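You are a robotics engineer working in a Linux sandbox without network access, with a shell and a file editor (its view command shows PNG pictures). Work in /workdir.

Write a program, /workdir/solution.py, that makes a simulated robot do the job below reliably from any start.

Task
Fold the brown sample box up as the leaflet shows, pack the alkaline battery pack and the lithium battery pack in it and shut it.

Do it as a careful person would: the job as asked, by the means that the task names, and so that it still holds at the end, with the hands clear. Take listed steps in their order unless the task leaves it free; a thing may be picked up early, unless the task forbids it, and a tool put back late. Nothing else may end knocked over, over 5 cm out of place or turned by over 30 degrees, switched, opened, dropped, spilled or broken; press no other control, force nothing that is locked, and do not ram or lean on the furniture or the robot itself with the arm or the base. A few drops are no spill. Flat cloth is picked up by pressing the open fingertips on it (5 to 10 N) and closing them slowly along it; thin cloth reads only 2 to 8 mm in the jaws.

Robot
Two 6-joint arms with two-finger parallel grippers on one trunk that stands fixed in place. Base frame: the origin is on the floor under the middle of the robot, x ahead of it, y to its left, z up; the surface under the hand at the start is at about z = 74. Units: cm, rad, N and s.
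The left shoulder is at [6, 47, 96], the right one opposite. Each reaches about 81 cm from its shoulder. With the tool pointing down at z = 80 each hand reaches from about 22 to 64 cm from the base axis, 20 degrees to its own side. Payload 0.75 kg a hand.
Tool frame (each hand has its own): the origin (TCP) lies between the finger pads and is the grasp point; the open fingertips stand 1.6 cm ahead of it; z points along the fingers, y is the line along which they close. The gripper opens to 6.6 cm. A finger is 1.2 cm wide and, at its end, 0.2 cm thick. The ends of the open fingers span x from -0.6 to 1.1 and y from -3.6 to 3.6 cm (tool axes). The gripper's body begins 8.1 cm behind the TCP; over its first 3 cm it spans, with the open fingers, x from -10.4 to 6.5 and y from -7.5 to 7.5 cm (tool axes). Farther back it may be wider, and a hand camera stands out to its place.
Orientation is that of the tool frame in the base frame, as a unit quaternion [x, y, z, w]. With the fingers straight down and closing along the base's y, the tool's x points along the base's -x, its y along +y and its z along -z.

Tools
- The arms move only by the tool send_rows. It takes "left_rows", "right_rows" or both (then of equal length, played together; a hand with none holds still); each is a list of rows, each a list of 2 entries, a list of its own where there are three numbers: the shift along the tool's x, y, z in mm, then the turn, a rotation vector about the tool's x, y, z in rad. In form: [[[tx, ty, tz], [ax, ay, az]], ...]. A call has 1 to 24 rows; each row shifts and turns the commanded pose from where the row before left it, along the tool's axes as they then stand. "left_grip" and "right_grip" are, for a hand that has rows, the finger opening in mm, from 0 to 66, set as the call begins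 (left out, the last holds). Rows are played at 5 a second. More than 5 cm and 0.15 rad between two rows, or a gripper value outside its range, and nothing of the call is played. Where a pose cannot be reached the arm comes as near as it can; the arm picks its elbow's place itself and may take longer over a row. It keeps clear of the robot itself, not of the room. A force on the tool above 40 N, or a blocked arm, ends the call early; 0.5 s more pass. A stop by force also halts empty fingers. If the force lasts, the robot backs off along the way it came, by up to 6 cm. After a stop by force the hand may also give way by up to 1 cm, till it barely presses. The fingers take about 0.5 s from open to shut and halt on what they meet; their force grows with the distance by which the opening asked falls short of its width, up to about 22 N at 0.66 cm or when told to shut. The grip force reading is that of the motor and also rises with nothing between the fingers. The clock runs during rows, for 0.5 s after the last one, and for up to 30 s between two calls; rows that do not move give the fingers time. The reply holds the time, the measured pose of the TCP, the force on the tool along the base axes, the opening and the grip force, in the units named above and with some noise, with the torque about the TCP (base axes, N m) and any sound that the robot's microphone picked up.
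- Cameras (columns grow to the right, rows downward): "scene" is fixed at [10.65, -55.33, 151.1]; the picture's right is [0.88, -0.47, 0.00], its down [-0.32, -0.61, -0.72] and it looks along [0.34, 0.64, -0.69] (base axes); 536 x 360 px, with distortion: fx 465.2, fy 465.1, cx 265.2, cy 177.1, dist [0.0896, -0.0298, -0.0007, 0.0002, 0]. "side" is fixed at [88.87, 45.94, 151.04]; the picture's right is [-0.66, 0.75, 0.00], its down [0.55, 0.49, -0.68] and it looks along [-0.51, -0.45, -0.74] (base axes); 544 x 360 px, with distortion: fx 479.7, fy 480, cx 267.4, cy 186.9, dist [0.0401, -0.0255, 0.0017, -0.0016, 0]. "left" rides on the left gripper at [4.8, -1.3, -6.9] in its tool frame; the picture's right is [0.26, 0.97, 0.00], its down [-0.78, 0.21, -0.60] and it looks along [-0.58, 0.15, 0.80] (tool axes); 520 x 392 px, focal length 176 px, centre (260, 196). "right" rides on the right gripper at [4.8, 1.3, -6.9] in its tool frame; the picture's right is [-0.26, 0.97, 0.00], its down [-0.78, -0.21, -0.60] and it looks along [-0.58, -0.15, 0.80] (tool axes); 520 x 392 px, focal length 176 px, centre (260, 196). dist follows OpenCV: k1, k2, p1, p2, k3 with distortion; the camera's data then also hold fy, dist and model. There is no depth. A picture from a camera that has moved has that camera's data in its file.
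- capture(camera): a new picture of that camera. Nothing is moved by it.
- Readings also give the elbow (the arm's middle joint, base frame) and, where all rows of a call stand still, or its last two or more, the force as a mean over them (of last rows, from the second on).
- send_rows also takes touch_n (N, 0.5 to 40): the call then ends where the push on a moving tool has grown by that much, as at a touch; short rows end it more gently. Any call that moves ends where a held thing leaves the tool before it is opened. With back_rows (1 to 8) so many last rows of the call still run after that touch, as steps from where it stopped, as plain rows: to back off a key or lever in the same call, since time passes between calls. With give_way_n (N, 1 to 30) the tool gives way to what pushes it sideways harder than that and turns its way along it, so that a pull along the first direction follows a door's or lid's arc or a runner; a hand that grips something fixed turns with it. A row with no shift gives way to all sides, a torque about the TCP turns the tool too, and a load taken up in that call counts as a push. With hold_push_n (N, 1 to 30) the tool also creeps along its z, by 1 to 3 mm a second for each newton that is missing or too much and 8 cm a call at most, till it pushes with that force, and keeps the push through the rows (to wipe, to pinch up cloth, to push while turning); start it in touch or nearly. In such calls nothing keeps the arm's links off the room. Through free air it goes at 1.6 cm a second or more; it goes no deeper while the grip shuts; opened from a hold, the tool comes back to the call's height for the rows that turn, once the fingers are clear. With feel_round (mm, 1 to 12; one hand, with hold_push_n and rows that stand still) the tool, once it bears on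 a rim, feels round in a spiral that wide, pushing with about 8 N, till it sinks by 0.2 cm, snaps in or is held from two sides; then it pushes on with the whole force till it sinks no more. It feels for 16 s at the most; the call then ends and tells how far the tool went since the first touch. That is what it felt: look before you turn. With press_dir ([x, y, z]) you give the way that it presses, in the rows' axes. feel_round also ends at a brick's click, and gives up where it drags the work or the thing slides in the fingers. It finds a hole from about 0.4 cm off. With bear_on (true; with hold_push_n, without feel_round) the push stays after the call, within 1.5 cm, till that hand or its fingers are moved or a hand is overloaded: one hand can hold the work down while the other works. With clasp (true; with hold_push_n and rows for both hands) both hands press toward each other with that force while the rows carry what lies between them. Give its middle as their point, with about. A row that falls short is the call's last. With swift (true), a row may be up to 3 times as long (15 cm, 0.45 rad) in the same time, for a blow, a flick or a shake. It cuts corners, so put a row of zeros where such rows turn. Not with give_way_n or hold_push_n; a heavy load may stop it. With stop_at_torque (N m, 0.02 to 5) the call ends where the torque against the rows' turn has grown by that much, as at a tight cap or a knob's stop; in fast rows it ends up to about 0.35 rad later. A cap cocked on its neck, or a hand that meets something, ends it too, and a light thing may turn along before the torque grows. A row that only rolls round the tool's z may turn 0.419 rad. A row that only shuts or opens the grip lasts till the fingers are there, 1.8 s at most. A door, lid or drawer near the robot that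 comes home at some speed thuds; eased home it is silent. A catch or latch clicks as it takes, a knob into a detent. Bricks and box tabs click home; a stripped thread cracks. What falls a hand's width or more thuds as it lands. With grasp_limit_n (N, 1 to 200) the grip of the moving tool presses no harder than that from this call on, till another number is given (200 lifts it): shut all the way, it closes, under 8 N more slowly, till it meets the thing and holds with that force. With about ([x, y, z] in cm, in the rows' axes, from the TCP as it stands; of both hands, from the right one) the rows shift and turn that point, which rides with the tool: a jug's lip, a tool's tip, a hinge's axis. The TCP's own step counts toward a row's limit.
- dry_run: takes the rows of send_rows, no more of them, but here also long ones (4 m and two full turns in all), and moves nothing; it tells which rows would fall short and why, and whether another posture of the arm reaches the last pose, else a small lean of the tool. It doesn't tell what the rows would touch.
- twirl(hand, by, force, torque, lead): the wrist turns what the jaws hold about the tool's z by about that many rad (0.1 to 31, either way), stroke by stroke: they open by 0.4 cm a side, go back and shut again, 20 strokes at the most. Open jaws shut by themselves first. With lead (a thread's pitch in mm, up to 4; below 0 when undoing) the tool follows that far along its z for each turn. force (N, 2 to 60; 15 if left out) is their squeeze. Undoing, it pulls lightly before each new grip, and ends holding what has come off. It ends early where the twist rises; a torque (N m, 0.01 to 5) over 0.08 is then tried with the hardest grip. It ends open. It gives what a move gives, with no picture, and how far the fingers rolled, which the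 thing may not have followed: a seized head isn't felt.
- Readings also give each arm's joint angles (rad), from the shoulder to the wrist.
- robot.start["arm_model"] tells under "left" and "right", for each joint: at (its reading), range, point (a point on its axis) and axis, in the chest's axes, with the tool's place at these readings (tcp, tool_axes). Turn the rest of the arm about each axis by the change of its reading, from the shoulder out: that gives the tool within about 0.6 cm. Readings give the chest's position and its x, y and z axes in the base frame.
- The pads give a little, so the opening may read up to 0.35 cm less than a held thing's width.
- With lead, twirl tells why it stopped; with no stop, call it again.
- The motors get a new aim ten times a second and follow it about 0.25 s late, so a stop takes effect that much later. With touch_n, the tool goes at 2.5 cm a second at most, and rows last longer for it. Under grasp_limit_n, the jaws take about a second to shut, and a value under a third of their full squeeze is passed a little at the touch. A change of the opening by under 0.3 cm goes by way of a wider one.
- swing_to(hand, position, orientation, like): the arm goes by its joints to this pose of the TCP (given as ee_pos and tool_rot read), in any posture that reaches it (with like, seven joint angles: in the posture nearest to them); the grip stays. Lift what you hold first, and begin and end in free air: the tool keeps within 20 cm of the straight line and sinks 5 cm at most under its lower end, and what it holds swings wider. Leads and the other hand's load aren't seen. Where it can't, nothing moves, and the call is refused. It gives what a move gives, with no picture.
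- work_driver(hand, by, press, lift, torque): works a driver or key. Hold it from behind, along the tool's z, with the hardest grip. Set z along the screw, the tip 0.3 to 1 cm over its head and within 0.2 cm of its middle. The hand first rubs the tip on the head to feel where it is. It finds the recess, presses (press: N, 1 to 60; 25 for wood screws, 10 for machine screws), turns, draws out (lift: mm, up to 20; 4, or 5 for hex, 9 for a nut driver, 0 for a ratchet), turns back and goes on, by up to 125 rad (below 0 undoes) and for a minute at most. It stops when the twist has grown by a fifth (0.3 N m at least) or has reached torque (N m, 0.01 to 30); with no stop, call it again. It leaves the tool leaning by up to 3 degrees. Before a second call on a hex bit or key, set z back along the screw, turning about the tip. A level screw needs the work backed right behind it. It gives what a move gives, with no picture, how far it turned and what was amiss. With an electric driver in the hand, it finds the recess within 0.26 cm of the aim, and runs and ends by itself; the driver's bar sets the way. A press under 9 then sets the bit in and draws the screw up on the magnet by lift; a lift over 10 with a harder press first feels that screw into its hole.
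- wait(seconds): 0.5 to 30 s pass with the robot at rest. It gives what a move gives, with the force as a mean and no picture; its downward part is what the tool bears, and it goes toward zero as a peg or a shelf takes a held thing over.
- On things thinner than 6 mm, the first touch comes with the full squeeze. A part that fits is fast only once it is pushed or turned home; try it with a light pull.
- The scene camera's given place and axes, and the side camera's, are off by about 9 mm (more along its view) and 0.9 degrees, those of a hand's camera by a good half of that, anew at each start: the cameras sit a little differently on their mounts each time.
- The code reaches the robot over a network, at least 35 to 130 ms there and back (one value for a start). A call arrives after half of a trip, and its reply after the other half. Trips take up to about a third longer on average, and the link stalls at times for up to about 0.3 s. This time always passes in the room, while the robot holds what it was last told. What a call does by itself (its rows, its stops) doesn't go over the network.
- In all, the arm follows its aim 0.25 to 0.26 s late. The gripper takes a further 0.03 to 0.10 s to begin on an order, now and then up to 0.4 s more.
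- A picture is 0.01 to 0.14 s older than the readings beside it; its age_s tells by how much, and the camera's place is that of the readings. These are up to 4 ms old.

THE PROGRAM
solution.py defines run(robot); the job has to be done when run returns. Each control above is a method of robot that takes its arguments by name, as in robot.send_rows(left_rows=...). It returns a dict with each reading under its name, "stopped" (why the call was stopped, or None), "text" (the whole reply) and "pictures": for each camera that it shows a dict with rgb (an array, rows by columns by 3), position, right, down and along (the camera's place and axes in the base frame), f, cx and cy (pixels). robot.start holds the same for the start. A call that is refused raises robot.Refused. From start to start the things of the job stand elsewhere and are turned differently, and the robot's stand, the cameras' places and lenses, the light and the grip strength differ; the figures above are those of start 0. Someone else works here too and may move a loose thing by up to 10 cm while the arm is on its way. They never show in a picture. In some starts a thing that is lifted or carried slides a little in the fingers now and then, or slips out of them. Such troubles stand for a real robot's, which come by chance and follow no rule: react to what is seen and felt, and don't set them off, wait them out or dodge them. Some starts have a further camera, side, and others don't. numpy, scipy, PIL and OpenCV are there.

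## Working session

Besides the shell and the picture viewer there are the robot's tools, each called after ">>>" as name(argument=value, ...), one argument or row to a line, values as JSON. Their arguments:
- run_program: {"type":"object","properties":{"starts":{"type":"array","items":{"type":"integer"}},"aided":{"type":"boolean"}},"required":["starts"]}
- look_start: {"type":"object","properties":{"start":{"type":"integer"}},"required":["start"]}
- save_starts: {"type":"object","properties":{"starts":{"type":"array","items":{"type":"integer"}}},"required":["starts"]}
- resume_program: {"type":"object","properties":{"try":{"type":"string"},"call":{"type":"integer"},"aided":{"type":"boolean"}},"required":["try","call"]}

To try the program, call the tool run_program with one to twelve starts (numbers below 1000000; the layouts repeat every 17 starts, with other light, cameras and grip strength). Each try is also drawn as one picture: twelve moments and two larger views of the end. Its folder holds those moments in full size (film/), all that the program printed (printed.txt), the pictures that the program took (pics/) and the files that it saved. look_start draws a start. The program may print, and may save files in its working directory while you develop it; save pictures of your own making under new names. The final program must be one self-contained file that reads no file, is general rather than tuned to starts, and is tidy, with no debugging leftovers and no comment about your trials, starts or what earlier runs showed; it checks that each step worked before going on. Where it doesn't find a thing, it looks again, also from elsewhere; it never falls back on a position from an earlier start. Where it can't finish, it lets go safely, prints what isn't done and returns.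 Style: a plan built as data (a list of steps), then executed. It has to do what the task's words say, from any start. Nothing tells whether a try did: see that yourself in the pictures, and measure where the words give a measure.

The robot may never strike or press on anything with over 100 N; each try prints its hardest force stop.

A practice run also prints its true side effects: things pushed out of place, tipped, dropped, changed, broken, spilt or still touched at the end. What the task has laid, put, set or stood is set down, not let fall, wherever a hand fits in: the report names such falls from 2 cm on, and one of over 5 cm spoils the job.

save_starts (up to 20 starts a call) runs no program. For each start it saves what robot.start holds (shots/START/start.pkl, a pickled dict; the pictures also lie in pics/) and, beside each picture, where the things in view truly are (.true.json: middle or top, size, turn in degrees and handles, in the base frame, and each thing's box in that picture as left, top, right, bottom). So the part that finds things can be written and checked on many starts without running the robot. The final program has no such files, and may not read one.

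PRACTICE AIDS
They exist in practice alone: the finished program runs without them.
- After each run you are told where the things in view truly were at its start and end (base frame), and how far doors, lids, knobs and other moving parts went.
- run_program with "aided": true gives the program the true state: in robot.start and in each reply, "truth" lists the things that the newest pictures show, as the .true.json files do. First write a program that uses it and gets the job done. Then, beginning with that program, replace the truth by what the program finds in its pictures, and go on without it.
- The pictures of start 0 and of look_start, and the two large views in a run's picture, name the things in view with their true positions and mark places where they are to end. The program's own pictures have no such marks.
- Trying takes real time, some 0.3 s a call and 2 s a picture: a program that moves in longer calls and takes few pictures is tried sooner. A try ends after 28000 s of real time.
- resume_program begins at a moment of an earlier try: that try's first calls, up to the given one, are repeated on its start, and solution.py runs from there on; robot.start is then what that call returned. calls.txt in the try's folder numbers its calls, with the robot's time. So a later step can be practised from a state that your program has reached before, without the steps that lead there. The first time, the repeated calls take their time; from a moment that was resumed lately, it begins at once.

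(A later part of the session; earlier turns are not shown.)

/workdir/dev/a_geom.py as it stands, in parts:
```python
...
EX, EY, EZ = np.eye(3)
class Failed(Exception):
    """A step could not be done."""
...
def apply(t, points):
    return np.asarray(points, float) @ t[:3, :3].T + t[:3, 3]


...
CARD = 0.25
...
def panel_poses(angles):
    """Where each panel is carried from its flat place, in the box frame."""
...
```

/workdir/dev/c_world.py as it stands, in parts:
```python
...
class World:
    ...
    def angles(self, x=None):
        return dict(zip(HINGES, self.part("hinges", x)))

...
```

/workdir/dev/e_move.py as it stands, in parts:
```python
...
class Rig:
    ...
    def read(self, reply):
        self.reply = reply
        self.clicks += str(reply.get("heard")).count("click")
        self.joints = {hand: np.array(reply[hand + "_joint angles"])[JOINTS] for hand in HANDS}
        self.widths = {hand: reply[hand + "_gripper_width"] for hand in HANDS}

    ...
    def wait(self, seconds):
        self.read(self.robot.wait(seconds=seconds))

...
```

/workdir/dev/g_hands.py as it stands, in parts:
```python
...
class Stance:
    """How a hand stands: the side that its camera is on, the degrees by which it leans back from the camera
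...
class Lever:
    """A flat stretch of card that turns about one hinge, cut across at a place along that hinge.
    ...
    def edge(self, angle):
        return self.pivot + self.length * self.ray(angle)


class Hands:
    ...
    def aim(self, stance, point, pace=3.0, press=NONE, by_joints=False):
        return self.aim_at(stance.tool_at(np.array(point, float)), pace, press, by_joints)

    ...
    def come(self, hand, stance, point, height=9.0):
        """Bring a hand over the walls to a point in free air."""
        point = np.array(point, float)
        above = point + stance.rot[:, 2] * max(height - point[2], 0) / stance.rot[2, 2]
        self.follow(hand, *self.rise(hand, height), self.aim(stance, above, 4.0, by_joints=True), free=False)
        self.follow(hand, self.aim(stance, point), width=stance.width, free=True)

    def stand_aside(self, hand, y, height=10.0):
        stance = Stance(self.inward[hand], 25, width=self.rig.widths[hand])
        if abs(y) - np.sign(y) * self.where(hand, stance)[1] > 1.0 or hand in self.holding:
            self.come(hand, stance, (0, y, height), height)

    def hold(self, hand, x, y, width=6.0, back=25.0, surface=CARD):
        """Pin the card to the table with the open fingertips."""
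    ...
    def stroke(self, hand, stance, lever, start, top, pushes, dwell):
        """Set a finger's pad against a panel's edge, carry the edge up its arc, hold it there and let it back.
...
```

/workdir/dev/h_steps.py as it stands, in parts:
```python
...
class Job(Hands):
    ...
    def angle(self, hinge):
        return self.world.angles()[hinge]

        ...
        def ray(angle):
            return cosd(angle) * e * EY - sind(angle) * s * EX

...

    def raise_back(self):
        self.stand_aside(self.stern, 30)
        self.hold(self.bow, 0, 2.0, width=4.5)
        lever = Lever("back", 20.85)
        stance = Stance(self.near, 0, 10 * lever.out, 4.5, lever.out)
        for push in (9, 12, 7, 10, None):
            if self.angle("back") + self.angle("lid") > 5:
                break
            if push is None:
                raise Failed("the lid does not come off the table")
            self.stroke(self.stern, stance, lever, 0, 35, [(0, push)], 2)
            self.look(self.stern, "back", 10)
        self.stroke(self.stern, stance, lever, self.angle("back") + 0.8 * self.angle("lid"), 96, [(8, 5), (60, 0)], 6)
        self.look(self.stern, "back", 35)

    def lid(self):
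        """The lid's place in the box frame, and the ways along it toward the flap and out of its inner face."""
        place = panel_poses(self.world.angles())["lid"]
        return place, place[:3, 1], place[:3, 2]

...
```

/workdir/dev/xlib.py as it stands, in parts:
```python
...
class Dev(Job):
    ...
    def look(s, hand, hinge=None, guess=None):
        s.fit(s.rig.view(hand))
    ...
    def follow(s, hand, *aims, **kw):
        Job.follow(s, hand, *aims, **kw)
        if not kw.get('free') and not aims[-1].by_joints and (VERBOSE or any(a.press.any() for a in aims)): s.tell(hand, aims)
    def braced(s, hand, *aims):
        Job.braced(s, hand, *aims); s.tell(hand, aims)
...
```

```bash
cd /workdir/dev; cat xlib.py x8.py build.sh rec.py l2.sh lg.sh; cat mock.py m1.py; ls; ls ../runs | tail -20
```

```text
VERBOSE = True
def mkstance(d):
    a = Stance(EX); a.__dict__.update(d); return a
class Dev(Job):
    """aided job: hinge angles from the truth"""
    def __init__(s, robot):
        s.r = robot
        if RESUME:
            st = pickle.loads(base64.b64decode(RESUME)); robot.start = dict(st['start'], **{k: v for k, v in robot.start.items() if k != 'pictures'})
            rig = Rig(robot); rig.world.x, rig.world.cov = st['x'], st['cov']; robot.base = st['call']; robot.truth = dict(st['truth'], **robot.truth)
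            for h in HANDS: rig.arms[h].__dict__.update(st[h])
            Job.__init__(s, rig); s.holding = st.get('holding', {}); s.done = st.get('done', 0); s.room = st['room']; s.holding = {h: (mkstance(a), p) for h, (a, p) in s.holding.items()}
            return
        rig = Rig(robot); w = s.world = rig.world; s.done = 0
        w.place_box(*true_box(robot.truth), 0.1, 0.006)
        Job.__init__(s, rig)
        vs = {c: View(c, p, rig.joints, rig.widths) for c, p in robot.start['pictures'].items()}
        for h in HANDS: say('mount', calibrate_mount(w, vs[h]))
        for c in vs: s.fit(vs[c])
        for h in HANDS: rig.swing(h, rig.tool(h))
        s.measure_room(); say(s.room)
    def mark(s, name):
        st = dict(s.r.start); st['pictures'] = {c: {k: v for k, v in p.items() if k != 'rgb'} for c, p in st['pictures'].items()}
        d = {'start': st, 'x': s.world.x.copy(), 'cov': s.world.cov.copy(), 'call': s.r.base + len(s.r.log) - 1, 'truth': dict(s.r.truth), 'holding': {h: (dict(a.__dict__), p) for h, (a, p) in s.holding.items()}, 'room': s.room, 'done': s.done}
        for h in HANDS: d[h] = {k: np.copy(v) for k, v in s.rig.arms[h].__dict__.items() if isinstance(v, np.ndarray)}
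        s.r.notes['mark', name] = d; say('MARK', name, s.r.state())
    def sync(s):
        for n, t in s.r.fresh.items():
            if n in TRUE_NAME and 'now' in t: s.world.expect(TRUE_NAME[n], t['now'], .5)
    def fit(s, v):
        w = s.world; prior = (w.x.copy(), w.cov.copy()); s.sync()
        if '' in s.r.fresh:
            t = true_box(s.r.fresh); b = w.part('box')
            if np.hypot(t[0] - b[0], t[1] - b[1]) > 1.5 or abs(np.sin(t[2] - b[5])) > .08: say('  REPLACED', b); w.place_box(*t, .5, .02)
        w.box_may_have_moved(.4, .02)
        x, cov, sh = fit_box(w, v)
        if sh > .5: w.x, w.cov = x, cov
        s.r.notes[len(s.r.log) - 1] = (w.x.copy(), w.cov.copy(), prior)
        if sh < .8 or VERBOSE: say('   look', v.camera, '%.2f %.1f %.1f %.2f %.1f' % (sh, *w.part('box')[:3], np.degrees(w.part('box')[5])), s.r.state())
    def look(s, hand, hinge=None, guess=None):
        s.fit(s.rig.view(hand))
    def snap(s, *cams):
        for c in cams:
            if c in s.r.start['pictures']: s.rig.view(c); s.r.notes[len(s.r.log) - 1] = (s.world.x.copy(), s.world.cov.copy())
    def follow(s, hand, *aims, **kw):
        Job.follow(s, hand, *aims, **kw)
        if not kw.get('free') and not aims[-1].by_joints and (VERBOSE or any(a.press.any() for a in aims)): s.tell(hand, aims)
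    def braced(s, hand, *aims):
        Job.braced(s, hand, *aims); s.tell(hand, aims)
    def tell(s, hand, aims):
        B = s.world.box(); tip = lambda t: apply(inverse(B) @ t, [PAD_X, 0, TIP_Z]); a = aims[-1]
        say(' ', hand[0], '%.1f %.1f %.1f e %.1f %.1f %.1f F %.0f %.0f %.0f' % (*tip(a.tool), *(tip(s.rig.tool(hand)) - tip(a.tool)), *(B[:3, :3].T @ s.rig.reply[hand + '_ft_force'])), s.r.state())
    def steps(s, plan):
        for i, (f, a) in enumerate(plan):
            if i < s.done: continue
            say('STEP', i, f.__name__, a); f(s, *a); s.done = i + 1; s.mark(str(i + 1))
def run(robot):
    robot = Rec(robot)
    try: run2(Dev(robot))
    except Exception: say(traceback.format_exc()); print(traceback.format_exc()[-120:])
    finally: robot.save()
def seen_tool(s, hand):
    """tool pose in the box frame from the hand camera alone"""
    w = s.world; v = s.rig.view(hand); keep = w.x.copy(), w.cov.copy(), w.spreads['jitter']
    s.sync(); w.spreads['jitter'] = [.4] * 3 + [.03] * 3; w.box_may_have_moved(.3, .02)
    x, cov, sh = fit_box(w, v); T = inverse(w.box(x)) @ w.camera(v, x) @ inverse(w.mount(hand, x))
    s.r.notes[len(s.r.log) - 1] = (x, cov)
    w.x, w.cov, w.spreads['jitter'] = keep
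    return T, sh
def tips(T, w):
    """lowest inner corner of both fingers, sorted by x"""
    P = [min((apply(T, [PAD_X + k * PAD_HALF, s * w / 2, TIP_Z]) for k in (1, -1)), key=lambda p: p[2]) for s in (1, -1)]
    return np.array(sorted(P, key=lambda p: p[0]))
PLAN = [(Job.bring, (2,)), (Job.loosen, ("side", 1)), (Job.loosen, ("side", -1)), (Job.stand_up, ("side", -1, 150, 80)), (Job.stand_up, ("side", 1, 146, 80))]
PLAN += [(Job.turn_ear, a) for a in ((1, -1), (1, 1), (-1, 1), (-1, -1))] + [(Job.square_side, (1,)), (Job.square_side, (-1,)), (Job.raise_front, ())]
PLAN += [(Job.crimp, ("top", -0.5, (18, 92, 7), 5)), (Job.set_front, ()), (Job.lock_front, ())]
PLAN += [(Job.raise_back, ()), (Job.twist_wing, (1,)), (Job.pinch_wing, (1,)), (Job.twist_wing, (-1,)), (Job.pinch_wing, (-1,)), (Job.crimp_flap, ()), (Job.lower_lid, ()), (Job.tuck_flap, ())]
def run2(s):
    s.steps(PLAN[:STOP]); s.snap('scene', 'side')
#!/bin/bash
# usage: [R="run mark"] build.sh files...
cd /workdir/dev; cat [a-z]_*.py rec.py "$@" > ../solution.py
if [ -n "$R" ]; then python3 mkmark.py $R >> ../solution.py; fi
echo "STOP = ${STOP:-99}" >> ../solution.py
python3 -m py_compile ../solution.py; date
import pickle, traceback, builtins, base64
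RESUME = None
np.set_printoptions(precision=2, suppress=True, linewidth=200)
LOGF = open('log.txt', 'w')
def say(*a):
    builtins.print(*a, file=LOGF, flush=True)
class Rec:
    """development wrapper: logs every call"""
    def __init__(s, robot):
        s._r = robot; s.start = robot.start; s.Refused = robot.Refused; s.log = [('start', {}, s._slim(robot.start))]; s.notes = {}; s.truth = {}; s.clock = 0; s.base = 0; s._t(robot.start)
    def _t(s, r):
        s.clock = r.get('clock', s.clock)
        s.fresh = {t['name'].replace('brown sample box', '').strip(): t for t in r.get('truth', [])}
        s.truth.update(s.fresh)
    def _slim(s, r):
        o = {k: v for k, v in r.items() if k not in ('pictures',)}
        o['pictures'] = {c: dict(p) for c, p in r.get('pictures', {}).items()}
        for p in o['pictures'].values():
            p['rgb'] = cv2.imencode('.png', p['rgb'])[1]
        return o
    def __getattr__(s, n):
        def f(**kw):
            r = getattr(s._r, n)(**kw); s.log.append((n, kw, s._slim(r))); s._t(r); s.heard(r); return r
        return f
    def heard(s, r):
        for l in r.get('text', '').split('\n'):
            if l.strip() and not re.match(r'(left|right)[_ ]|clock|chest|truth|pict|taken', l) and 'camera' not in l: say('  !!', len(s.log) - 1 + s.base, l[:110])
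    def save(s):
        pickle.dump({'log': s.log, 'notes': s.notes}, open('log.pkl', 'wb'))
    def state(s):
        T = s.fresh
        a = ' '.join('%s=%.0f' % (''.join(w[0] for w in n.split()) + n[-1] * (n[-4:] == 'flap'), t['now']) for n, t in sorted(T.items()) if 'now' in t and abs(t['now']) > 1.5)
        x = T.get('')
        return '#%d t%.0f %s | %s' % (s.base + len(s.log) - 1, s.clock, x and '%.1f %.1f %.0f%s' % (*x['centre'][:2], x['yaw'], ' tilt%s' % x['tilt'] if x['tilt'] else ''), a)
TRUE_NAME = {'front wall': 'front', 'wall top': 'top', 'inner wall': 'inner', 'back wall': 'back', 'lid': 'lid', 'lid flap': 'flap'}
for _n, _s in (('right', 1), ('left', -1)):
    TRUE_NAME.update({_n + ' side': ('side', _s), _n + ' lid wing': ('wing', _s), _n + ' front ear': ('ear', _s, -1), _n + ' back ear': ('ear', _s, 1)})
def true_box(T):
    t = T['']; yaw = np.radians(t['yaw']); c = np.array(t['centre'][:2])
    return c[0], c[1], yaw
#!/bin/bash
W=220 /workdir/dev/lg.sh $1 600 | grep -v '^   look\|joints allow' | sed -E 's/ (lfe|rfe|fw|iw|wt)=-?[0-9]*//g' | tail -${2:-90}
#!/bin/bash
for d in /workdir/runs/$1*; do echo "== $d"; grep -v '^ *\(File\|~\|\^\|self\|s\.\|say\|Job\|try\|raise\|Traceback\|\.\.\.\)' $d/log.txt | cut -c1-${W:-200} | tail -${2:-40}; done
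from clear import *
import json
def truth(s):
    T={}
    for f in glob.glob(f'/workdir/shots/{s}/pics/*.true.json'):
        T.update({t['name']:t for t in json.load(open(f))['things']})
    return T
class Mock:
    class Refused(Exception): pass
    def __init__(s, n):
        s.start = pickle.load(open(f'/workdir/shots/{n}/start.pkl','rb')); s.ch = {h: Chain(s.start,h) for h in HANDS}
        s.q = {h: np.array(s.start[h+'_joint angles'])[JOINTS] for h in HANDS}; s.cmd = {h: s.ch[h].forward(s.q[h]) for h in HANDS}
        s.w = {h: 6.6 for h in HANDS}; s.t = 0; s.job = None; s.worst = {}; s.calls = 0; s.frames=[]
    def reply(s):
        s.calls += 1
        r = {'stopped': None, 'clock': s.t, 'text': ''}
        for h in HANDS:
            T = s.ch[h].forward(s.q[h]); r.update({h+'_joint angles': np.insert(s.q[h],2,0), h+'_gripper_width': s.w[h], h+'_ee_pos': T[:3,3], h+'_tool_rot': Rotation.from_matrix(T[:3,:3]).as_quat(), h+'_ft_force': [0,0,0], h+'_grasp_force': 0})
        return r
    def note(s, k, v, info):
        if k not in s.worst or v < s.worst[k][0]: s.worst[k] = (round(float(v),1), str(info), s.calls)
    def check(s):
        if s.job is None: return
        w = s.job.world; B = inverse(w.box()); S = {}
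        for h in HANDS:
            T, P, _ = s.ch[h].links(s.q[h]); S[h] = spheres(h, B@T, s.w[h], apply(B,P))
            s.note(h[0]+'reach', 60.6-np.linalg.norm(P[4]-P[1]), ''); s.note(h[0]+'lim', np.degrees(np.minimum(s.q[h]-s.ch[h].low, s.ch[h].high-s.q[h]).min()), np.degrees(s.q[h]).round())
            s.note(h[0]+'wrist', np.degrees(abs(s.q[h][4])), '')
        for h in HANDS:
            P = apply(w.box(), S[h][0]); s.note(h[0]+'plate', (np.hypot(np.maximum(P[:,0]-17.6,0), np.maximum(P[:,2]-83.5,0))-S[h][1]).min(), '')
        s.note('hands', *between(S['left'], S['right'])); C = cloud(w.angles())
        for h in HANDS: s.note(h[0]+'box', *to_box(S[h], C, ('tip','f1','f2')))
    def send_rows(s, left_rows=None, right_rows=None, left_grip=None, right_grip=None, **o):
        for h, g in (('left', left_grip), ('right', right_grip)):
            if g is not None: assert 0 <= g <= 66, g; s.w[h] = g/10
        n = len(left_rows or right_rows); assert n <= 24
        for i in range(n):
            for h, rows in (('left', left_rows), ('right', right_rows)):
                if rows:
                    a, b = map(np.array, rows[i]); assert np.linalg.norm(a) <= 50 and np.linalg.norm(b) <= .15
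                    s.cmd[h] = s.cmd[h]@pose(a/10, turn(b)); s.q[h], m = s.ch[h].solve(s.cmd[h], s.q[h])
            s.t += .2
            if i % 2 or i == n-1: s.check()
        s.t += .6; return s.reply()
    def swing_to(s, hand, position, orientation, like):
        s.cmd[hand] = pose(position, Rotation.from_quat(orientation).as_matrix()); s.q[hand] = s.ch[hand].solve(s.cmd[hand], np.array(like)[JOINTS])[0]; s.t += 2; return s.reply()
    def wait(s, seconds): s.t += seconds; return s.reply()
Arm.lead = lambda self, q, way, press: 0*q
import devlib; devlib.say = lambda *a: None
say = lambda *a: None
class MJob(Job):
    class r:
        state=lambda: ''
    def snap(self, *a): pass
    def look(self, hand, hinge=None, guess=None):
        self.rig.robot.t += .3
        if hinge: self.world.expect(hinge, guess, 1)
def report(m, name):
    print(name, 't=%.0f'%m.t, ' '.join('%s:%s%s'%(k,v[0],'('+v[1]+'#%d)'%v[2] if v[1] and v[0]<lim else '') for k,v in m.worst.items() for lim in [{'reach':3,'lim':12,'wrist':15,'box':1.5,'ands':2.5,'plate':2}[k[1:]]] if v[0]<lim or k=='hands')); m.worst = {}
from mock import *
exec(open(os.environ.get('X','x8.py')).read())
for n in map(int,sys.argv[1].split(',')):
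    m=Mock(n); rig=Rig(m); t=truth(n)['brown sample box']; rig.world.place_box(*t['centre'][:2],np.radians(t['yaw'])); j=MJob(rig)
    m.job=j; j.measure_room(); print(j.room)
    for f,a in PLAN[:int(sys.argv[2]) if len(sys.argv)>2 else 99]:
        try: f(j,*a)
        except Failed as e: print(e)
        if f.__name__=='lower_lid': rig.world.expect('back',90,1); rig.world.expect('lid',70,1)
        if f.__name__=='lock_front':
            for h in ROLL+(('side',1),('side',-1)): rig.world.expect(h,90,1)
        report(m,f'{n} '+f.__name__+str(a))
a_geom.py
an8.py
an9.py
b_arm.py
build.sh
c_world.py
clear.py
d_fit.py
devlib.py
e_move.py
g_hands.py
h_steps.py
l2.sh
lg.sh
m1.py
mkmark.py
mock.py
mont.py
o1.py
old
rec.py
t1.py
t2.py
t3.py
t4.py
t5.py
x10.py
x11.py
x12.py
x8.py
xlib.py
024_start6
025_start6
026_start6
027_start6
028_start6
029_start6
030_start6
031_start6
032_start6
033_start6
034_start6
035_start6
036_start6
037_start6
038_start6
039_start6
040_start6
041_start6
042_start6
043_start6
```

View /workdir/start0/pics/000_scene.png

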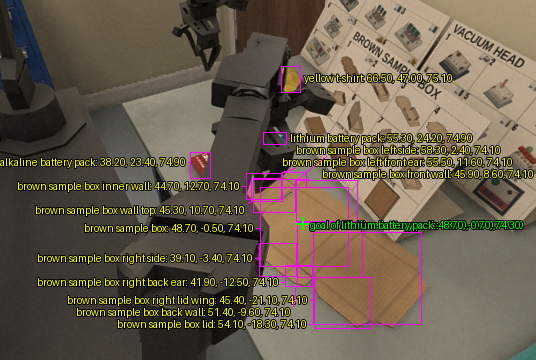

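```bash
cd /workdir/dev; ./l2.sh 043 40; ./l2.sh 042 40
```

```text
== /workdir/runs/043_start6
STEP 15 raise_back ()
  l 0.0 2.0 0.6 e 0.1 0.0 -0.1 F -2 2 18 #228 t513 37.0 -1.2 -179 | lbe=85 ls=89 rbe=90 rs=92
  r -0.0 27.1 0.4 e 0.1 -0.1 0.0 F 8 3 14 #232 t521 37.0 -1.2 -179 | lbe=85 ls=89 rbe=90 rs=92
  r 0.0 26.3 0.4 e -0.0 -0.2 0.1 F 8 14 7 #233 t522 37.0 -1.2 -179 | lbe=85 ls=89 rbe=90 rs=92
  r -0.0 22.5 12.4 e 0.0 -0.4 -0.1 F -2 4 -4 #234 t526 37.0 -1.1 -179 | bw=8 lbe=85 ls=89 l=33 rbe=90 rs=92
  r 0.0 27.5 7.7 e -0.2 0.1 -0.2 F 1 1 -6 #236 t532 37.0 -1.2 -179 | lbe=85 ls=89 l=9 rbe=90 rs=92
  r 0.0 27.0 1.9 e 0.1 -0.0 0.0 F -3 0 5 #241 t536 37.0 -1.2 -179 | lbe=85 ls=89 l=8 rbe=90 rs=92
  r 0.0 26.1 1.9 e -0.1 -0.4 0.2 F 8 7 3 #242 t538 37.0 -1.2 -179 | lbe=85 ls=89 l=9 rbe=90 rs=92
  r 0.0 3.4 20.1 e 0.2 0.2 0.0 F 9 10 -3 #243 t544 37.0 -1.1 -179 | bw=3 lbe=85 ls=89 l=12 rbe=90 rs=92
  r 0.0 25.0 15.0 e 0.0 0.2 -0.4 F 1 -0 -6 #245 t553 37.0 -1.2 -179 | bw=3 lbe=85 ls=89 l=12 rbe=90 rs=92
MARK 16 #246 t553 37.0 -1.2 -179 | bw=3 lbe=85 ls=89 l=12 rbe=90 rs=92
STEP 16 twist_wing (1,)
  l -3.1 2.1 0.5 e 0.4 -0.0 -0.1 F 2 1 19 #247 t556 40.1 -1.3 -180 | bw=3 lbe=85 ls=89 l=14 rbe=90 rs=92
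  !! 249 stops so far: 1, the hardest at 40 N
  !! 249 stopped in row 1 (right hand): the force on the tool passed its limit at 40 N (the readings are from after the
    rows = rows[self.play(hands, rows[:24], options):]
<run_path>.Failed: a move was stopped: stopped in row 1 (right hand): the force on the tool passed its limit at 40 N (the readings are from after the stop); the commanded pose is now the measured one

== /workdir/runs/042_start6
STEP 15 raise_back ()
  l -0.0 2.0 0.6 e -0.0 0.0 -0.1 F 2 -1 18 #228 t513 37.0 -1.2 -179 | lbe=85 ls=89 rbe=90 rs=92
  r 0.0 27.1 0.4 e 0.1 0.1 0.0 F 7 5 16 #232 t521 37.0 -1.2 -179 | lbe=85 ls=89 rbe=90 rs=92
  r -0.0 26.3 0.4 e 0.1 -0.1 0.0 F 12 16 9 #233 t522 37.0 -1.1 -179 | lbe=85 ls=89 rbe=90 rs=92
  r -0.0 6.2 21.2 e 0.0 0.1 -0.1 F 8 9 -4 #234 t526 37.0 -0.9 -179 | lbe=85 ls=89 rbe=90 rs=92
  r 0.0 25.5 14.1 e -0.0 0.1 -0.4 F 2 -1 -6 #236 t534 37.0 -0.8 -179 | lbe=85 ls=89 rbe=90 rs=92
  r 0.0 27.1 0.4 e 0.2 0.1 0.0 F 1 1 22 #241 t539 37.0 -0.8 -179 | lbe=85 ls=89 rbe=90 rs=92
  r 0.0 26.3 0.4 e -0.0 -0.2 0.1 F 14 17 12 #242 t540 37.0 -0.9 -179 | lbe=85 ls=89 rbe=90 rs=92
  r 0.0 4.3 21.2 e 0.1 0.2 0.0 F 10 9 -3 #243 t545 37.0 -0.8 -180 | bw=5 lbe=85 ls=89 l=5 rbe=90 rs=92
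  r 0.0 25.2 14.6 e 0.1 0.2 -0.4 F 2 -0 -6 #245 t553 37.1 -0.8 -180 | bw=5 lbe=85 ls=89 l=5 rbe=90 rs=92
  r -0.0 27.1 0.8 e 0.1 0.0 -0.0 F -1 1 4 #250 t558 37.1 -0.8 -180 | lbe=85 ls=89 l=2 rbe=90 rs=92
  r 0.0 26.2 0.8 e -0.0 -0.3 -0.0 F 10 13 4 #251 t559 37.1 -0.8 -180 | lbe=85 ls=89 l=2 rbe=90 rs=92
  r 0.0 2.7 20.0 e 0.0 0.2 0.2 F 10 11 -3 #252 t564 37.1 -0.7 -180 | bw=76 lbe=88 ls=89 l=26 lfp=2 rbe=90 rs=92
  r -0.0 24.8 15.2 e 0.1 0.2 -0.2 F -0 -0 -6 #254 t572 37.1 -0.7 -180 | bw=30 lbe=85 ls=89 l=7 rbe=90 rs=92
  r 0.0 24.5 9.6 e -0.0 0.1 -0.0 F -2 -0 4 #259 t576 37.1 -0.7 -180 | bw=28 lbe=85 ls=89 l=7 rbe=90 rs=92
  r 0.0 23.6 9.6 e 0.0 -0.2 0.1 F 7 5 1 #260 t578 37.1 -0.7 -180 | bw=27 lbe=85 ls=89 l=7 rbe=90 rs=92
  r 0.0 2.7 20.0 e -0.1 0.2 -0.1 F 7 11 -2 #261 t582 37.1 -0.7 -180 | bw=81 lbe=89 ls=89 l=20 rbe=90 rs=92
  r 0.0 24.8 15.2 e 0.0 0.1 -0.2 F 2 1 -6 #263 t591 37.1 -0.7 -180 | bw=30 lbe=85 ls=89 l=7 rbe=90 rs=92
<run_path>.Failed: the back does not stay up
```

```bash
cd /workdir/dev; python3 - <<'E'
s=open('h_steps.py').read()
a=s.index("    def raise_back(self):"); b=s.index("    def lid(self):")
s=s[:a]+'''    def lid_edge(self):
        return apply(panel_poses(self.world.angles())["flap"], (0, 28.5, CARD / 2))

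    def raise_back(self):
        """Pry the lid's end off the table, then get a finger under it and fold the back wall up with it."""
        hand = self.stern
        self.stand_aside(hand, 30)
        self.hold(self.bow, 0, 2.0, width=4.5)
        for push in (9, 12, 7, 10, 9, 12, 9, None):
            height = self.lid_edge()[2]
            if self.angle("back") + self.angle("lid") >= 30:
                return
            if push is None:
                raise Failed("the back wall does not stay up")
            if height < 1.8:
                self.stroke(hand, Stance(self.near, 0, 10 * EY, 4.5, EY), Lever("back", 20.85), 2.7 * (height - CARD / 2),
                            40, [(0, push)], 2)
                self.look(hand, "lid", 10)
            else:
                self.scoop_lid()
                self.look(hand, "back", 30)

    def scoop_lid(self):
        hand, stance, lever = self.stern, Stance(self.near, 0, 40 * EY, 5.5, EY), Lever("back", 18.2)
        self.come(hand, stance, self.lid_edge() + 2 * EY + 3 * EZ)
        self.look(hand)
        _, y, z = self.lid_edge()
        low = max(z - 2.2, 0.3)
        self.follow(hand, self.aim(stance, (0, y + 1.5, low), 1.5), self.aim(stance, (0, y - 1.6, low), 1.0))
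        self.braced(hand, *[self.aim(stance, lever.edge(a), 2.0, 1.5 * lever.ray(a + 90))
                            for a in np.linspace(np.degrees(np.arcsin(low / lever.length)) + 5, 100, 10)])
        self.rig.wait(6)
        self.braced(hand, *[self.aim(stance, lever.edge(a)) for a in (80, 60, 40, 22)],
                    self.aim(stance, lever.edge(22) + 4.5 * EY), self.aim(stance, lever.edge(22) + 5 * EY + 9 * EZ))

'''+s[b:]
open('h_steps.py','w').write(s)
E
python3 m1.py 6 | tail -9; R="040 15" ./build.sh xlib.py x8.py
```

```text
6 lock_front() t=487 hands:4.1 lbox:-1.3(f3-inner#166) rbox:1.1(f3-('ear', -1, 1)#150)
6 raise_back() t=535 hands:4.1 rbox:1.3(f3-('ear', -1, 1)#177)
6 twist_wing(1,) t=559 hands:15.5 lbox:0.8(f3-('side', -1)#195) rbox:-0.0(f3-flap#200)
6 pinch_wing(1,) t=573 hands:14.8 rbox:-1.4(f3-flap#207)
6 twist_wing(-1,) t=597 hands:14.7 lbox:0.8(f3-('side', 1)#210) rbox:0.2(f3-flap#215)
6 pinch_wing(-1,) t=613 hands:13.3 rbox:-1.1(f3-flap#222)
6 crimp_flap() t=631 hands:5.8 rbox:-1.4(f3-lid#229)
6 lower_lid() t=654 hands:6.9 rbox:-1.0(br2-flap#239)
6 tuck_flap() t=679 hands:3.8 lbox:-0.1(f3-lid#251)
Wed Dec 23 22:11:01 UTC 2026resume at call 222
```

>>> resume_program(
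  try="040_start6",
  call=222,
  aided=true,
)

```text
start 6: the program ran to its end; ended at 683 s after 85 calls; force stops 1, the hardest at 40 N; side effects: sample box roll is still touched; sample box lid is still touched; picture: runs/044_start6/film.png
truly, at the start (base frame, cm): brown sample box middle [43.4, -2.2, 74.1], turned -176.0 degrees; alkaline battery pack middle [34.4, 30.0, 74.9], turned 106.0 degrees; brown sample box inside top [43.4, -2.4, 74.3], turned -176.0 degrees; lithium battery pack middle [49.7, 22.7, 74.9], turned 64.0 degrees; brown sample box right side middle [33.4, -2.9, 74.1], turned to 0.0 degrees (shut 90.0, open 0.0); brown sample box right front ear middle [32.7, 6.6, 74.1], turned to 0.0 degrees (shut 90.0, open 0.0); brown sample box right back ear middle [34.1, -12.3, 74.1], turned to 0.0 degrees (shut 90.0, open 0.0); brown sample box front wall middle [42.7, 7.3, 74.1], turned to -0.0 degrees (shut 90.0, open 0.0); brown sample box back wall middle [44.1, -11.7, 74.1], turned to -0.0 degrees (shut 90.0, open 0.0); brown sample box wall top middle [42.6, 9.5, 74.1], turned to 0.0 degrees (shut 90.0, open 0.0); brown sample box inner wall middle [42.4, 11.6, 74.1], turned to 0.0 degrees (shut 90.0, open 0.0); brown sample box left side middle [53.4, -1.5, 74.1], turned to 0.0 degrees (shut 90.0, open 0.0); brown sample box right lid wing middle [35.7, -21.6, 74.1], turned to 0.0 degrees (shut 90.0, open 0.0); yellow t-shirt middle [61.5, 42.0, 75.1], its own corners (two of the hem, then the upper outer ends) [[73.5, 44.4, 75.3], [73.3, 37.8, 74.9], [64.7, 35.0, 74.9], [64.8, 49.2, 75.1]], the middle of its top edge [74.0, 42.2, 74.8], 27% lying open; brown sample box lid middle [44.8, -20.7, 74.1], turned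 to -0.0 degrees (shut 90.0, open 0.0); brown sample box left front ear middle [52.7, 8.1, 74.1], turned to 0.0 degrees (shut 90.0, open 0.0)
truly, at the end (base frame, cm): brown sample box middle [38.2, -1.1, 74.4], turned -178.0 degrees; alkaline battery pack middle [34.4, 30.0, 74.9], turned 106.0 degrees; brown sample box inside top [38.2, -1.3, 74.6], turned -178.0 degrees; lithium battery pack middle [49.7, 22.7, 74.9], turned 64.0 degrees; brown sample box wall top middle [38.0, 6.3, 77.8], turned to 91.1 degrees (shut 90.0, open 0.0); brown sample box lid middle [38.3, -3.0, 83.0], turned to 46.9 degrees (shut 90.0, open 0.0); brown sample box front wall middle [38.0, 6.6, 76.0], turned to 90.6 degrees (shut 90.0, open 0.0); brown sample box inner wall middle [38.0, 5.9, 76.0], turned to 87.8 degrees (shut 90.0, open 0.0); brown sample box lid flap middle [38.0, 3.8, 86.9], turned to 64.8 degrees (shut 90.0, open 0.0); brown sample box right lid wing middle [29.8, -2.3, 82.2], turned to 58.8 degrees (shut 90.0, open 0.0); brown sample box left lid wing middle [46.4, -1.7, 82.2], turned to 67.6 degrees (shut 90.0, open 0.0); brown sample box back wall middle [38.4, -8.6, 76.6], turned to 91.5 degrees (shut 90.0, open 0.0); brown sample box right back ear middle [32.3, -8.0, 76.6], turned to 104.5 degrees (shut 90.0, open 0.0); brown sample box right side middle [30.0, -1.3, 76.3], turned to 89.9 degrees (shut 90.0, open 0.0); brown sample box left side middle [46.4, -0.8, 76.3], turned to 89.0 degrees (shut 90.0, open 0.0); brown sample box left back ear middle [44.5, -7.7, 76.6], turned to 104.0 degrees (shut 90.0, open 0.0)
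truly, parts that move: brown sample box right side turns from 90 (shut) to 0 (open) degrees: 0 at the start, 0 to 92 on the way, 89.9 at the end; brown sample box right front ear turns from 90 (shut) to 0 (open) degrees: 0 at the start, 0 to 0 on the way, 0 at the end; brown sample box right back ear turns from 90 (shut) to 0 (open) degrees: 0 at the start, 0 to 104.5 on the way, 104.5 at the end; brown sample box front wall turns from 90 (shut) to 0 (open) degrees: -0 at the start, -0 to 90.6 on the way, 90.6 at the end; brown sample box back wall turns from 90 (shut) to 0 (open) degrees: -0 at the start, -0 to 91.5 on the way, 91.5 at the end; brown sample box wall top turns from 90 (shut) to 0 (open) degrees: 0 at the start, 0 to 91.9 on the way, 91.1 at the end; brown sample box inner wall turns from 90 (shut) to 0 (open) degrees: 0 at the start, 0 to 87.8 on the way, 87.8 at the end; brown sample box left side turns from 90 (shut) to 0 (open) degrees: 0 at the start, 0 to 89.2 on the way, 89 at the end
on the tool passed its limit at 40 N (the readings are from after the stop); the commanded pose is now the measured one
```

```bash
cd /workdir/dev; ./l2.sh 044 90
```

```text
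== /workdir/runs/044_start6
STEP 15 raise_back ()
  l -0.0 2.0 0.6 e 0.1 -0.0 -0.1 F 3 -5 19 #228 t513 37.0 -1.2 -179 | lbe=85 ls=89 rbe=90 rs=92
  r 0.0 27.1 0.4 e 0.0 -0.0 0.0 F 2 1 16 #232 t521 37.0 -1.2 -179 | lbe=85 ls=89 rbe=90 rs=92
  r 0.0 26.3 0.4 e -0.1 -0.2 0.1 F 10 14 6 #233 t523 37.0 -1.2 -179 | lbe=85 ls=89 rbe=90 rs=92
  r -0.0 21.4 13.8 e 0.2 -0.8 -0.1 F 2 1 -5 #234 t527 37.0 -1.2 -179 | bw=6 lbe=85 ls=89 l=29 rbe=90 rs=92
  r 0.0 27.4 8.3 e -0.2 0.0 -0.2 F 1 -0 -7 #236 t533 37.0 -1.2 -179 | lbe=85 ls=89 l=9 rbe=90 rs=92
  r -0.0 24.6 2.3 e -0.1 -0.0 -0.0 F 6 3 4 #241 t540 37.0 -1.2 -179 | lbe=85 ls=89 l=9 rbe=90 rs=92
  r 0.0 2.4 19.8 e -0.1 -0.0 -0.1 F 7 7 0 #242 t544 37.0 -1.2 -179 | bw=68 lbe=87 ls=89 l=40 rbe=90 rs=92
  r 0.0 27.4 17.7 e -0.2 0.1 -0.4 F 1 -1 -6 #244 t555 37.1 -1.2 -179 | bw=25 lbe=85 ls=89 l=14 rbe=90 rs=92
MARK 16 #245 t555 37.1 -1.2 -179 | bw=25 lbe=85 ls=89 l=14 rbe=90 rs=92
STEP 16 twist_wing (1,)
  l -3.6 1.8 0.6 e 0.3 0.0 -0.1 F 7 -5 18 #246 t558 40.5 -1.5 180 | bw=28 lbe=85 ls=89 l=15 rbe=90 rs=92
  r 9.8 18.9 9.5 e -0.1 0.0 0.0 F 5 4 3 #250 t563 40.5 -1.4 180 | bw=28 lbe=85 ls=89 l=15 rbe=90 rs=92
  r 9.8 18.9 9.5 e -0.2 0.1 -0.0 F -4 -2 1 #251 t564 40.5 -1.4 180 | bw=28 lbe=85 ls=89 l=16 rbe=90 rs=92
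  r 6.8 17.7 10.7 e 0.0 -0.1 -0.0 F 8 -2 -3 #252 t570 40.2 -1.2 179 | bw=30 lbe=85 ls=89 l=12 lfp=-6 rbe=90 rlw=118 rs=92
  r 8.5 17.6 10.8 e 0.0 0.1 -0.2 F -8 -3 -3 #254 t578 40.3 -1.3 179 | bw=26 lbe=85 ls=89 l=17 rbe=90 rlw=70 rs=92
  r 8.5 20.6 13.4 e 0.1 0.1 -0.4 F -6 -4 -4 #255 t580 40.3 -1.4 179 | bw=26 lbe=85 ls=89 l=17 rbe=90 rlw=68 rs=92
MARK 17 #256 t580 40.3 -1.4 179 | bw=26 lbe=85 ls=89 l=17 rbe=90 rlw=68 rs=92
STEP 17 pinch_wing (1,)
  r 8.0 17.4 9.0 e -0.0 -0.0 0.1 F 5 4 3 #260 t588 40.4 -1.4 180 | bw=26 lbe=85 ls=89 l=17 rbe=90 rlw=68 rs=92
  r 8.0 17.4 9.0 e -0.0 -0.2 0.1 F -6 -4 0 #261 t589 40.4 -1.4 180 | bw=25 lbe=85 ls=89 l=18 lfp=2 rbe=90 rlw=70 rs=92
  r 8.0 20.2 11.8 e -0.0 0.1 -0.3 F -6 -4 -6 #264 t596 40.4 -1.5 179 | bw=25 lbe=85 ls=89 l=18 rbe=90 rlw=68 rs=92
MARK 18 #265 t596 40.4 -1.5 179 | bw=25 lbe=85 ls=89 l=18 rbe=90 rlw=68 rs=92
STEP 18 twist_wing (-1,)
  l 3.4 1.8 0.5 e 0.1 -0.4 0.0 F -6 6 10 #266 t599 37.3 -1.2 -179 | bw=27 lbe=85 ls=89 l=15 rbe=90 rlw=68 rs=92
  r -9.8 19.0 9.4 e -0.1 -0.2 0.0 F 11 3 3 #270 t605 37.3 -1.2 -179 | bw=27 lbe=85 ls=89 l=15 rbe=90 rlw=68 rs=92
  r -9.8 19.0 9.4 e -0.1 -0.2 -0.1 F -11 -5 0 #271 t606 37.3 -1.2 -180 | bw=27 lbe=85 ls=89 l=15 rbe=90 rlw=68 rs=92
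  r -6.8 17.9 10.6 e -0.1 -0.1 -0.1 F -11 -2 -1 #272 t612 37.4 -1.3 -180 | bw=21 lbe=85 llw=118 ls=89 l=22 lfp=-6 rbe=90 rlw=68 rs=92
  r -8.5 17.8 10.7 e -0.1 0.1 -0.1 F 10 3 2 #274 t620 37.4 -1.4 -180 | bw=24 lbe=85 llw=69 ls=89 l=19 rbe=90 rlw=68 rs=92
  r -8.6 20.7 13.4 e 0.1 -0.1 -0.6 F -10 -4 -3 #275 t622 37.4 -1.4 -180 | bw=25 lbe=85 llw=68 ls=89 l=19 rbe=90 rlw=68 rs=92
MARK 19 #276 t622 37.4 -1.4 -180 | bw=25 lbe=85 llw=68 ls=89 l=19 rbe=90 rlw=68 rs=92
STEP 19 pinch_wing (-1,)
  r -8.0 17.2 9.1 e -0.1 -0.2 0.0 F 8 3 3 #280 t629 37.5 -1.5 -180 | bw=25 lbe=85 llw=68 ls=89 l=19 rbe=90 rs=92
  r -8.0 17.2 9.1 e -0.1 -0.3 0.0 F -8 -4 0 #281 t630 37.5 -1.5 -180 | bw=26 lbe=85 llw=69 ls=89 l=18 rbe=90 rs=92
  r -8.3 19.9 12.0 e 0.0 -0.0 -0.4 F -10 -4 -4 #284 t637 37.5 -1.6 -180 | bw=26 lbe=85 llw=68 ls=89 l=18 rbe=90 rs=92
MARK 20 #285 t637 37.5 -1.6 -180 | bw=26 lbe=85 llw=68 ls=89 l=18 rbe=90 rs=92
STEP 20 crimp_flap ()
  r 0.0 21.0 12.9 e 0.0 -0.0 -0.0 F 7 2 2 #289 t643 37.5 -1.6 -180 | bw=26 lbe=85 llw=68 ls=89 l=18 rbe=90 rlw=68 rs=92
  r 0.0 21.0 12.9 e -0.1 -0.1 0.0 F 2 1 -0 #290 t644 37.5 -1.6 -180 | bw=30 lbe=85 llw=68 ls=89 l=18 rbe=90 rlw=68 rs=92
  r 0.0 24.4 6.0 e -0.1 -0.2 -0.1 F 4 6 3 #291 t648 37.5 -1.6 -180 | bw=6 lbe=85 llw=68 ls=89 l=15 lfp=113 rbe=90 rlw=68 rs=92
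  r 0.0 23.9 8.2 e -0.1 0.0 -0.1 F -11 -7 -3 #293 t656 37.5 -1.7 -180 | bw=12 lbe=85 llw=68 ls=89 l=15 lfp=65 rbe=90 rlw=68 rs=92
  r 0.0 23.7 12.7 e 0.0 -0.2 -0.2 F 1 1 -6 #294 t658 37.5 -1.7 -180 | bw=12 lbe=85 llw=68 ls=89 l=15 lfp=65 rbe=90 rlw=68 rs=92
MARK 21 #295 t658 37.5 -1.7 -180 | bw=12 lbe=85 llw=68 ls=89 l=15 lfp=65 rbe=90 rlw=68 rs=92
STEP 21 lower_lid ()
  l -0.0 -7.3 4.4 e 0.0 0.1 -0.1 F 0 3 19 #299 t666 37.6 -1.7 -180 | bw=12 lbe=85 llw=68 ls=89 l=15 lfp=65 rbe=90 rlw=68 rs=92
  r 0.0 1.6 12.4 e 0.3 -0.4 0.2 F 6 7 5 #304 t679 37.5 -1.6 -180 tilt6 | bw=85 lbe=89 llw=68 ls=89 l=40 lfp=65 rbe=90 rlw=68 rs=92
  r 0.0 0.8 11.2 e 0.2 -0.3 0.2 F 7 8 4 #305 t680 37.6 -1.7 -180 tilt3 | bw=91 lbe=90 llw=68 ls=89 l=43 lfp=65 rbe=90 rlw=68 rs=92
  r 0.0 0.2 10.0 e 0.1 -0.2 0.7 F 12 14 13 #306 t682 37.7 -1.6 -179 tilt2 | bw=91 lbe=94 llw=67 ls=89 l=47 lfp=65 rbe=96 rlw=65 rs=91
  !! 307 stops so far: 1, the hardest at 40 N
  !! 307 stopped in row 5 (right hand): the force on the tool passed its limit at 40 N (the readings are from after the
    rows = rows[self.play(hands, rows[:24], options):]
<run_path>.Failed: a move was stopped: stopped in row 5 (right hand): the force on the tool passed its limit at 40 N (the readings are from after the stop); the commanded pose is now the measured one
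```

```bash
cd /workdir/dev; cat mont.py; ls ../runs/044_start6 ../runs/044_start6/pics | head -60; cat an9.py
```

```text
import sys,cv2,numpy as np,glob,os
# usage: mont.py run scale cols names...
run=glob.glob(f'/workdir/runs/{sys.argv[1]}*')[0]; sc=float(sys.argv[2]); cols=int(sys.argv[3])
names=sys.argv[4:] or sorted(os.path.basename(f)[:-4] for f in glob.glob(run+'/pics/*.png') if not os.path.basename(f).startswith('000'))
ims=[]
for n in names:
    for f in sorted(glob.glob(f'{run}/pics/{n}*.png') or glob.glob(f'{run}/{n}*.png')):
        im=cv2.imread(f); c=np.zeros((392,560,3),np.uint8); h,w=min(392,im.shape[0]),min(560,im.shape[1]); c[:h,:w]=im[:h,:w]
        c=cv2.resize(c,None,fx=sc,fy=sc,interpolation=cv2.INTER_CUBIC if sc>1 else cv2.INTER_AREA)
        c=(255*(c/255.)**0.8).astype(np.uint8)
        cv2.putText(c,os.path.basename(f)[:-4],(4,14),0,.5,(0,255,255),1); ims.append(c)
while len(ims)%cols: ims.append(np.zeros_like(ims[0]))
cv2.imwrite('/workdir/v/a.png',np.vstack([np.hstack(ims[i:i+cols]) for i in range(0,len(ims),cols)]))
../runs/044_start6:
calls.txt
film
film.png
log.pkl
log.txt
pics
printed.txt
solution.py

../runs/044_start6/pics:
275_left.json
275_left.png
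280_left.json
280_left.png
284_right.json
284_right.png
291_right.json
291_right.png
294_right.json
294_right.png
299_right.json
299_right.png
304_right.json
304_right.png
311_right.json
311_right.png
314_right.json
314_right.png
319_right.json
319_right.png
321_right.json
321_right.png
325_right.json
325_right.png
333_right.json
333_right.png
336_right.json
336_right.png
340_right.json
340_right.png
342_right.json
342_right.png
345_right.json
345_right.png
353_right.json
353_right.png
356_left.json
356_left.png
360_right.json
360_right.png
from devlib import *
L,N=load(sys.argv[1]); w=World(L[0][2] if 'arm_model' in L[0][2] else None); h=sys.argv[2]
a,b=int(sys.argv[3]),int(sys.argv[4]) if len(sys.argv)>4 else len(L)
for k in range(a,b):
    n,kw,r=L[k]
    ks=[i for i in N if isinstance(i,int) and i<=k]
    if ks: w.x=N[max(ks)][0]
    if n=='capture': continue
    B=w.box(); T=inverse(B)@w.tool(h,np.array(r[h+'_joint angles'])[JOINTS]); wd=r[h+'_gripper_width']
    print(k,n,len(kw.get(h+'_rows',[])),*sorted([apply(T,[PAD_X,s*wd/2,TIP_Z]) for s in (1,-1)],key=lambda p:p[1]),'z',T[:3,2],'w',wd,'F',B[:3,:3].T@r[h+'_ft_force'],'g',r[h+'_grasp_force'],r['stopped'] and r['stopped'][:30], [l for l in r['text'].split('\n') if 'ound' in l or 'lick' in l])
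```

View /workdir/runs/044_start6/film.png

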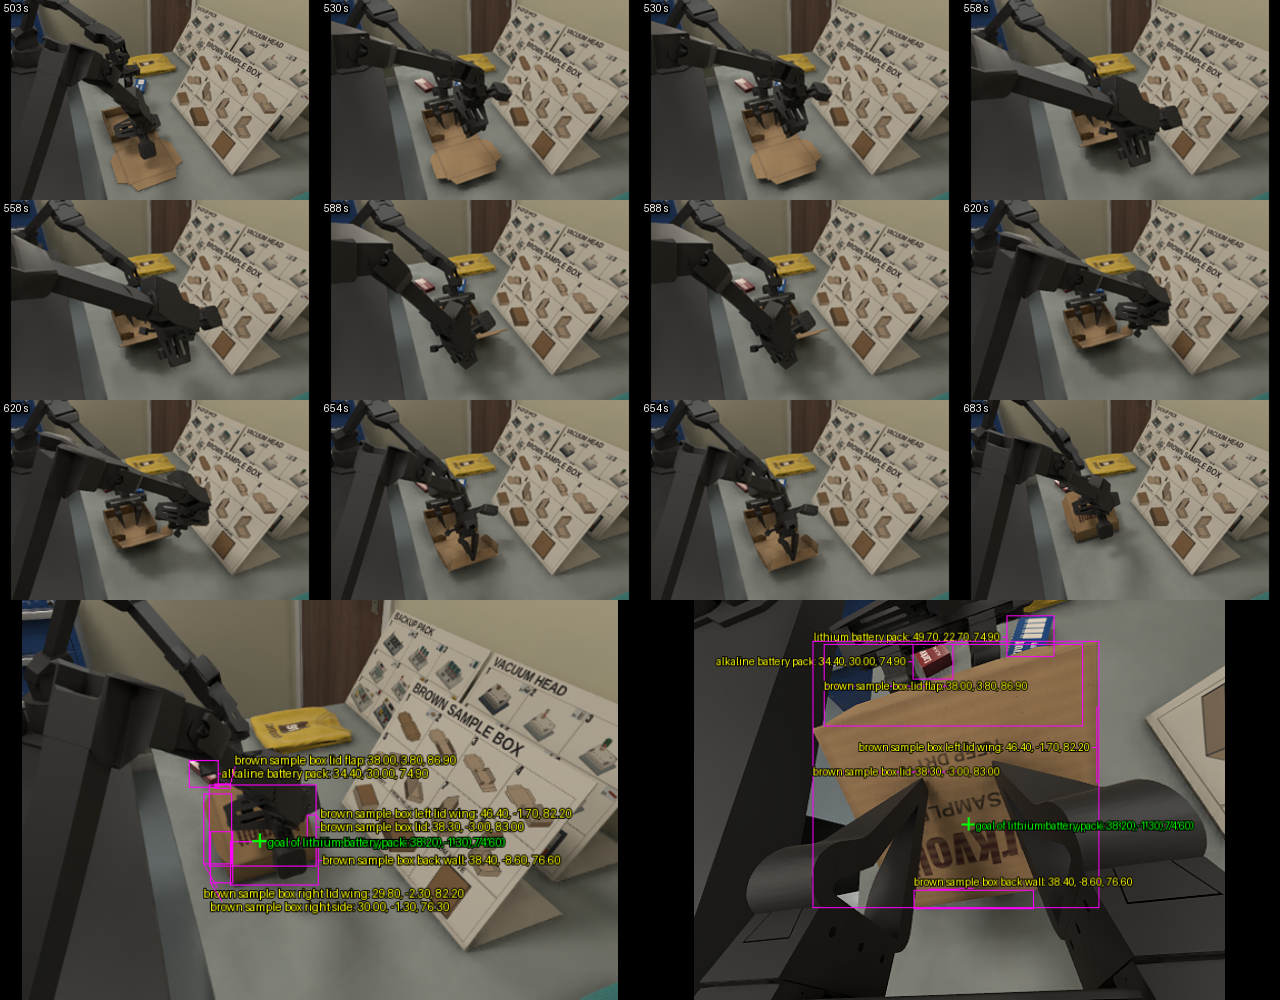

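```bash
cd /workdir/dev; python3 mont.py 044 0.8 3 304 311 314 319 321 333; python3 an9.py 044 right 34 46 | cut -c1-200
```

```text
35 send_rows 17 [ 8.26 24.36 16.1 ] [ 7.73 25.35 15.02] z [ 0.   -0.74 -0.67] w 1.56 F [-7.78 -2.08 -3.29] g 0.1 None []
36 send_rows 1 [ 8.94 21.53 15.85] [ 7.07 24.93 12.14] z [ 0.   -0.74 -0.68] w 5.37 F [-1.6   0.08  3.7 ] g 0.1 None []
38 send_rows 7 [ 8.88 15.68 11.  ] [ 7.05 19.06  7.25] z [ 0.   -0.74 -0.67] w 5.37 F [5.36 4.15 2.7 ] g 0.0 None []
39 send_rows 4 [ 8.48 16.2  10.2 ] [ 7.47 18.18  8.  ] z [-0.   -0.74 -0.67] w 3.13 F [-6.16 -3.86  0.4 ] g 32.8 None []
40 wait 0 [ 8.47 16.28 10.18] [ 7.47 18.26  7.97] z [-0.   -0.74 -0.67] w 3.13 F [-2.97 -2.63 -0.1 ] g 33.2 None []
42 send_rows 6 [ 8.86 18.47 13.43] [ 7.09 22.03  9.47] z [ 0.   -0.74 -0.67] w 5.61 F [-5.76 -3.76 -6.1 ] g 0.1 None []
44 send_rows 0 [ 8.94 18.53 13.47] [ 7.15 22.08  9.51] z [ 0.   -0.74 -0.67] w 5.61 F [-6.26 -3.38 -5.3 ] g 0.1 None []
45 send_rows 10 [-6.67 24.62 17.89] [-6.75 28.45 13.79] z [ 0.24 -0.71 -0.67] w 5.61 F [ 9.7  -0.17  0.49] g 0.0 None []
```

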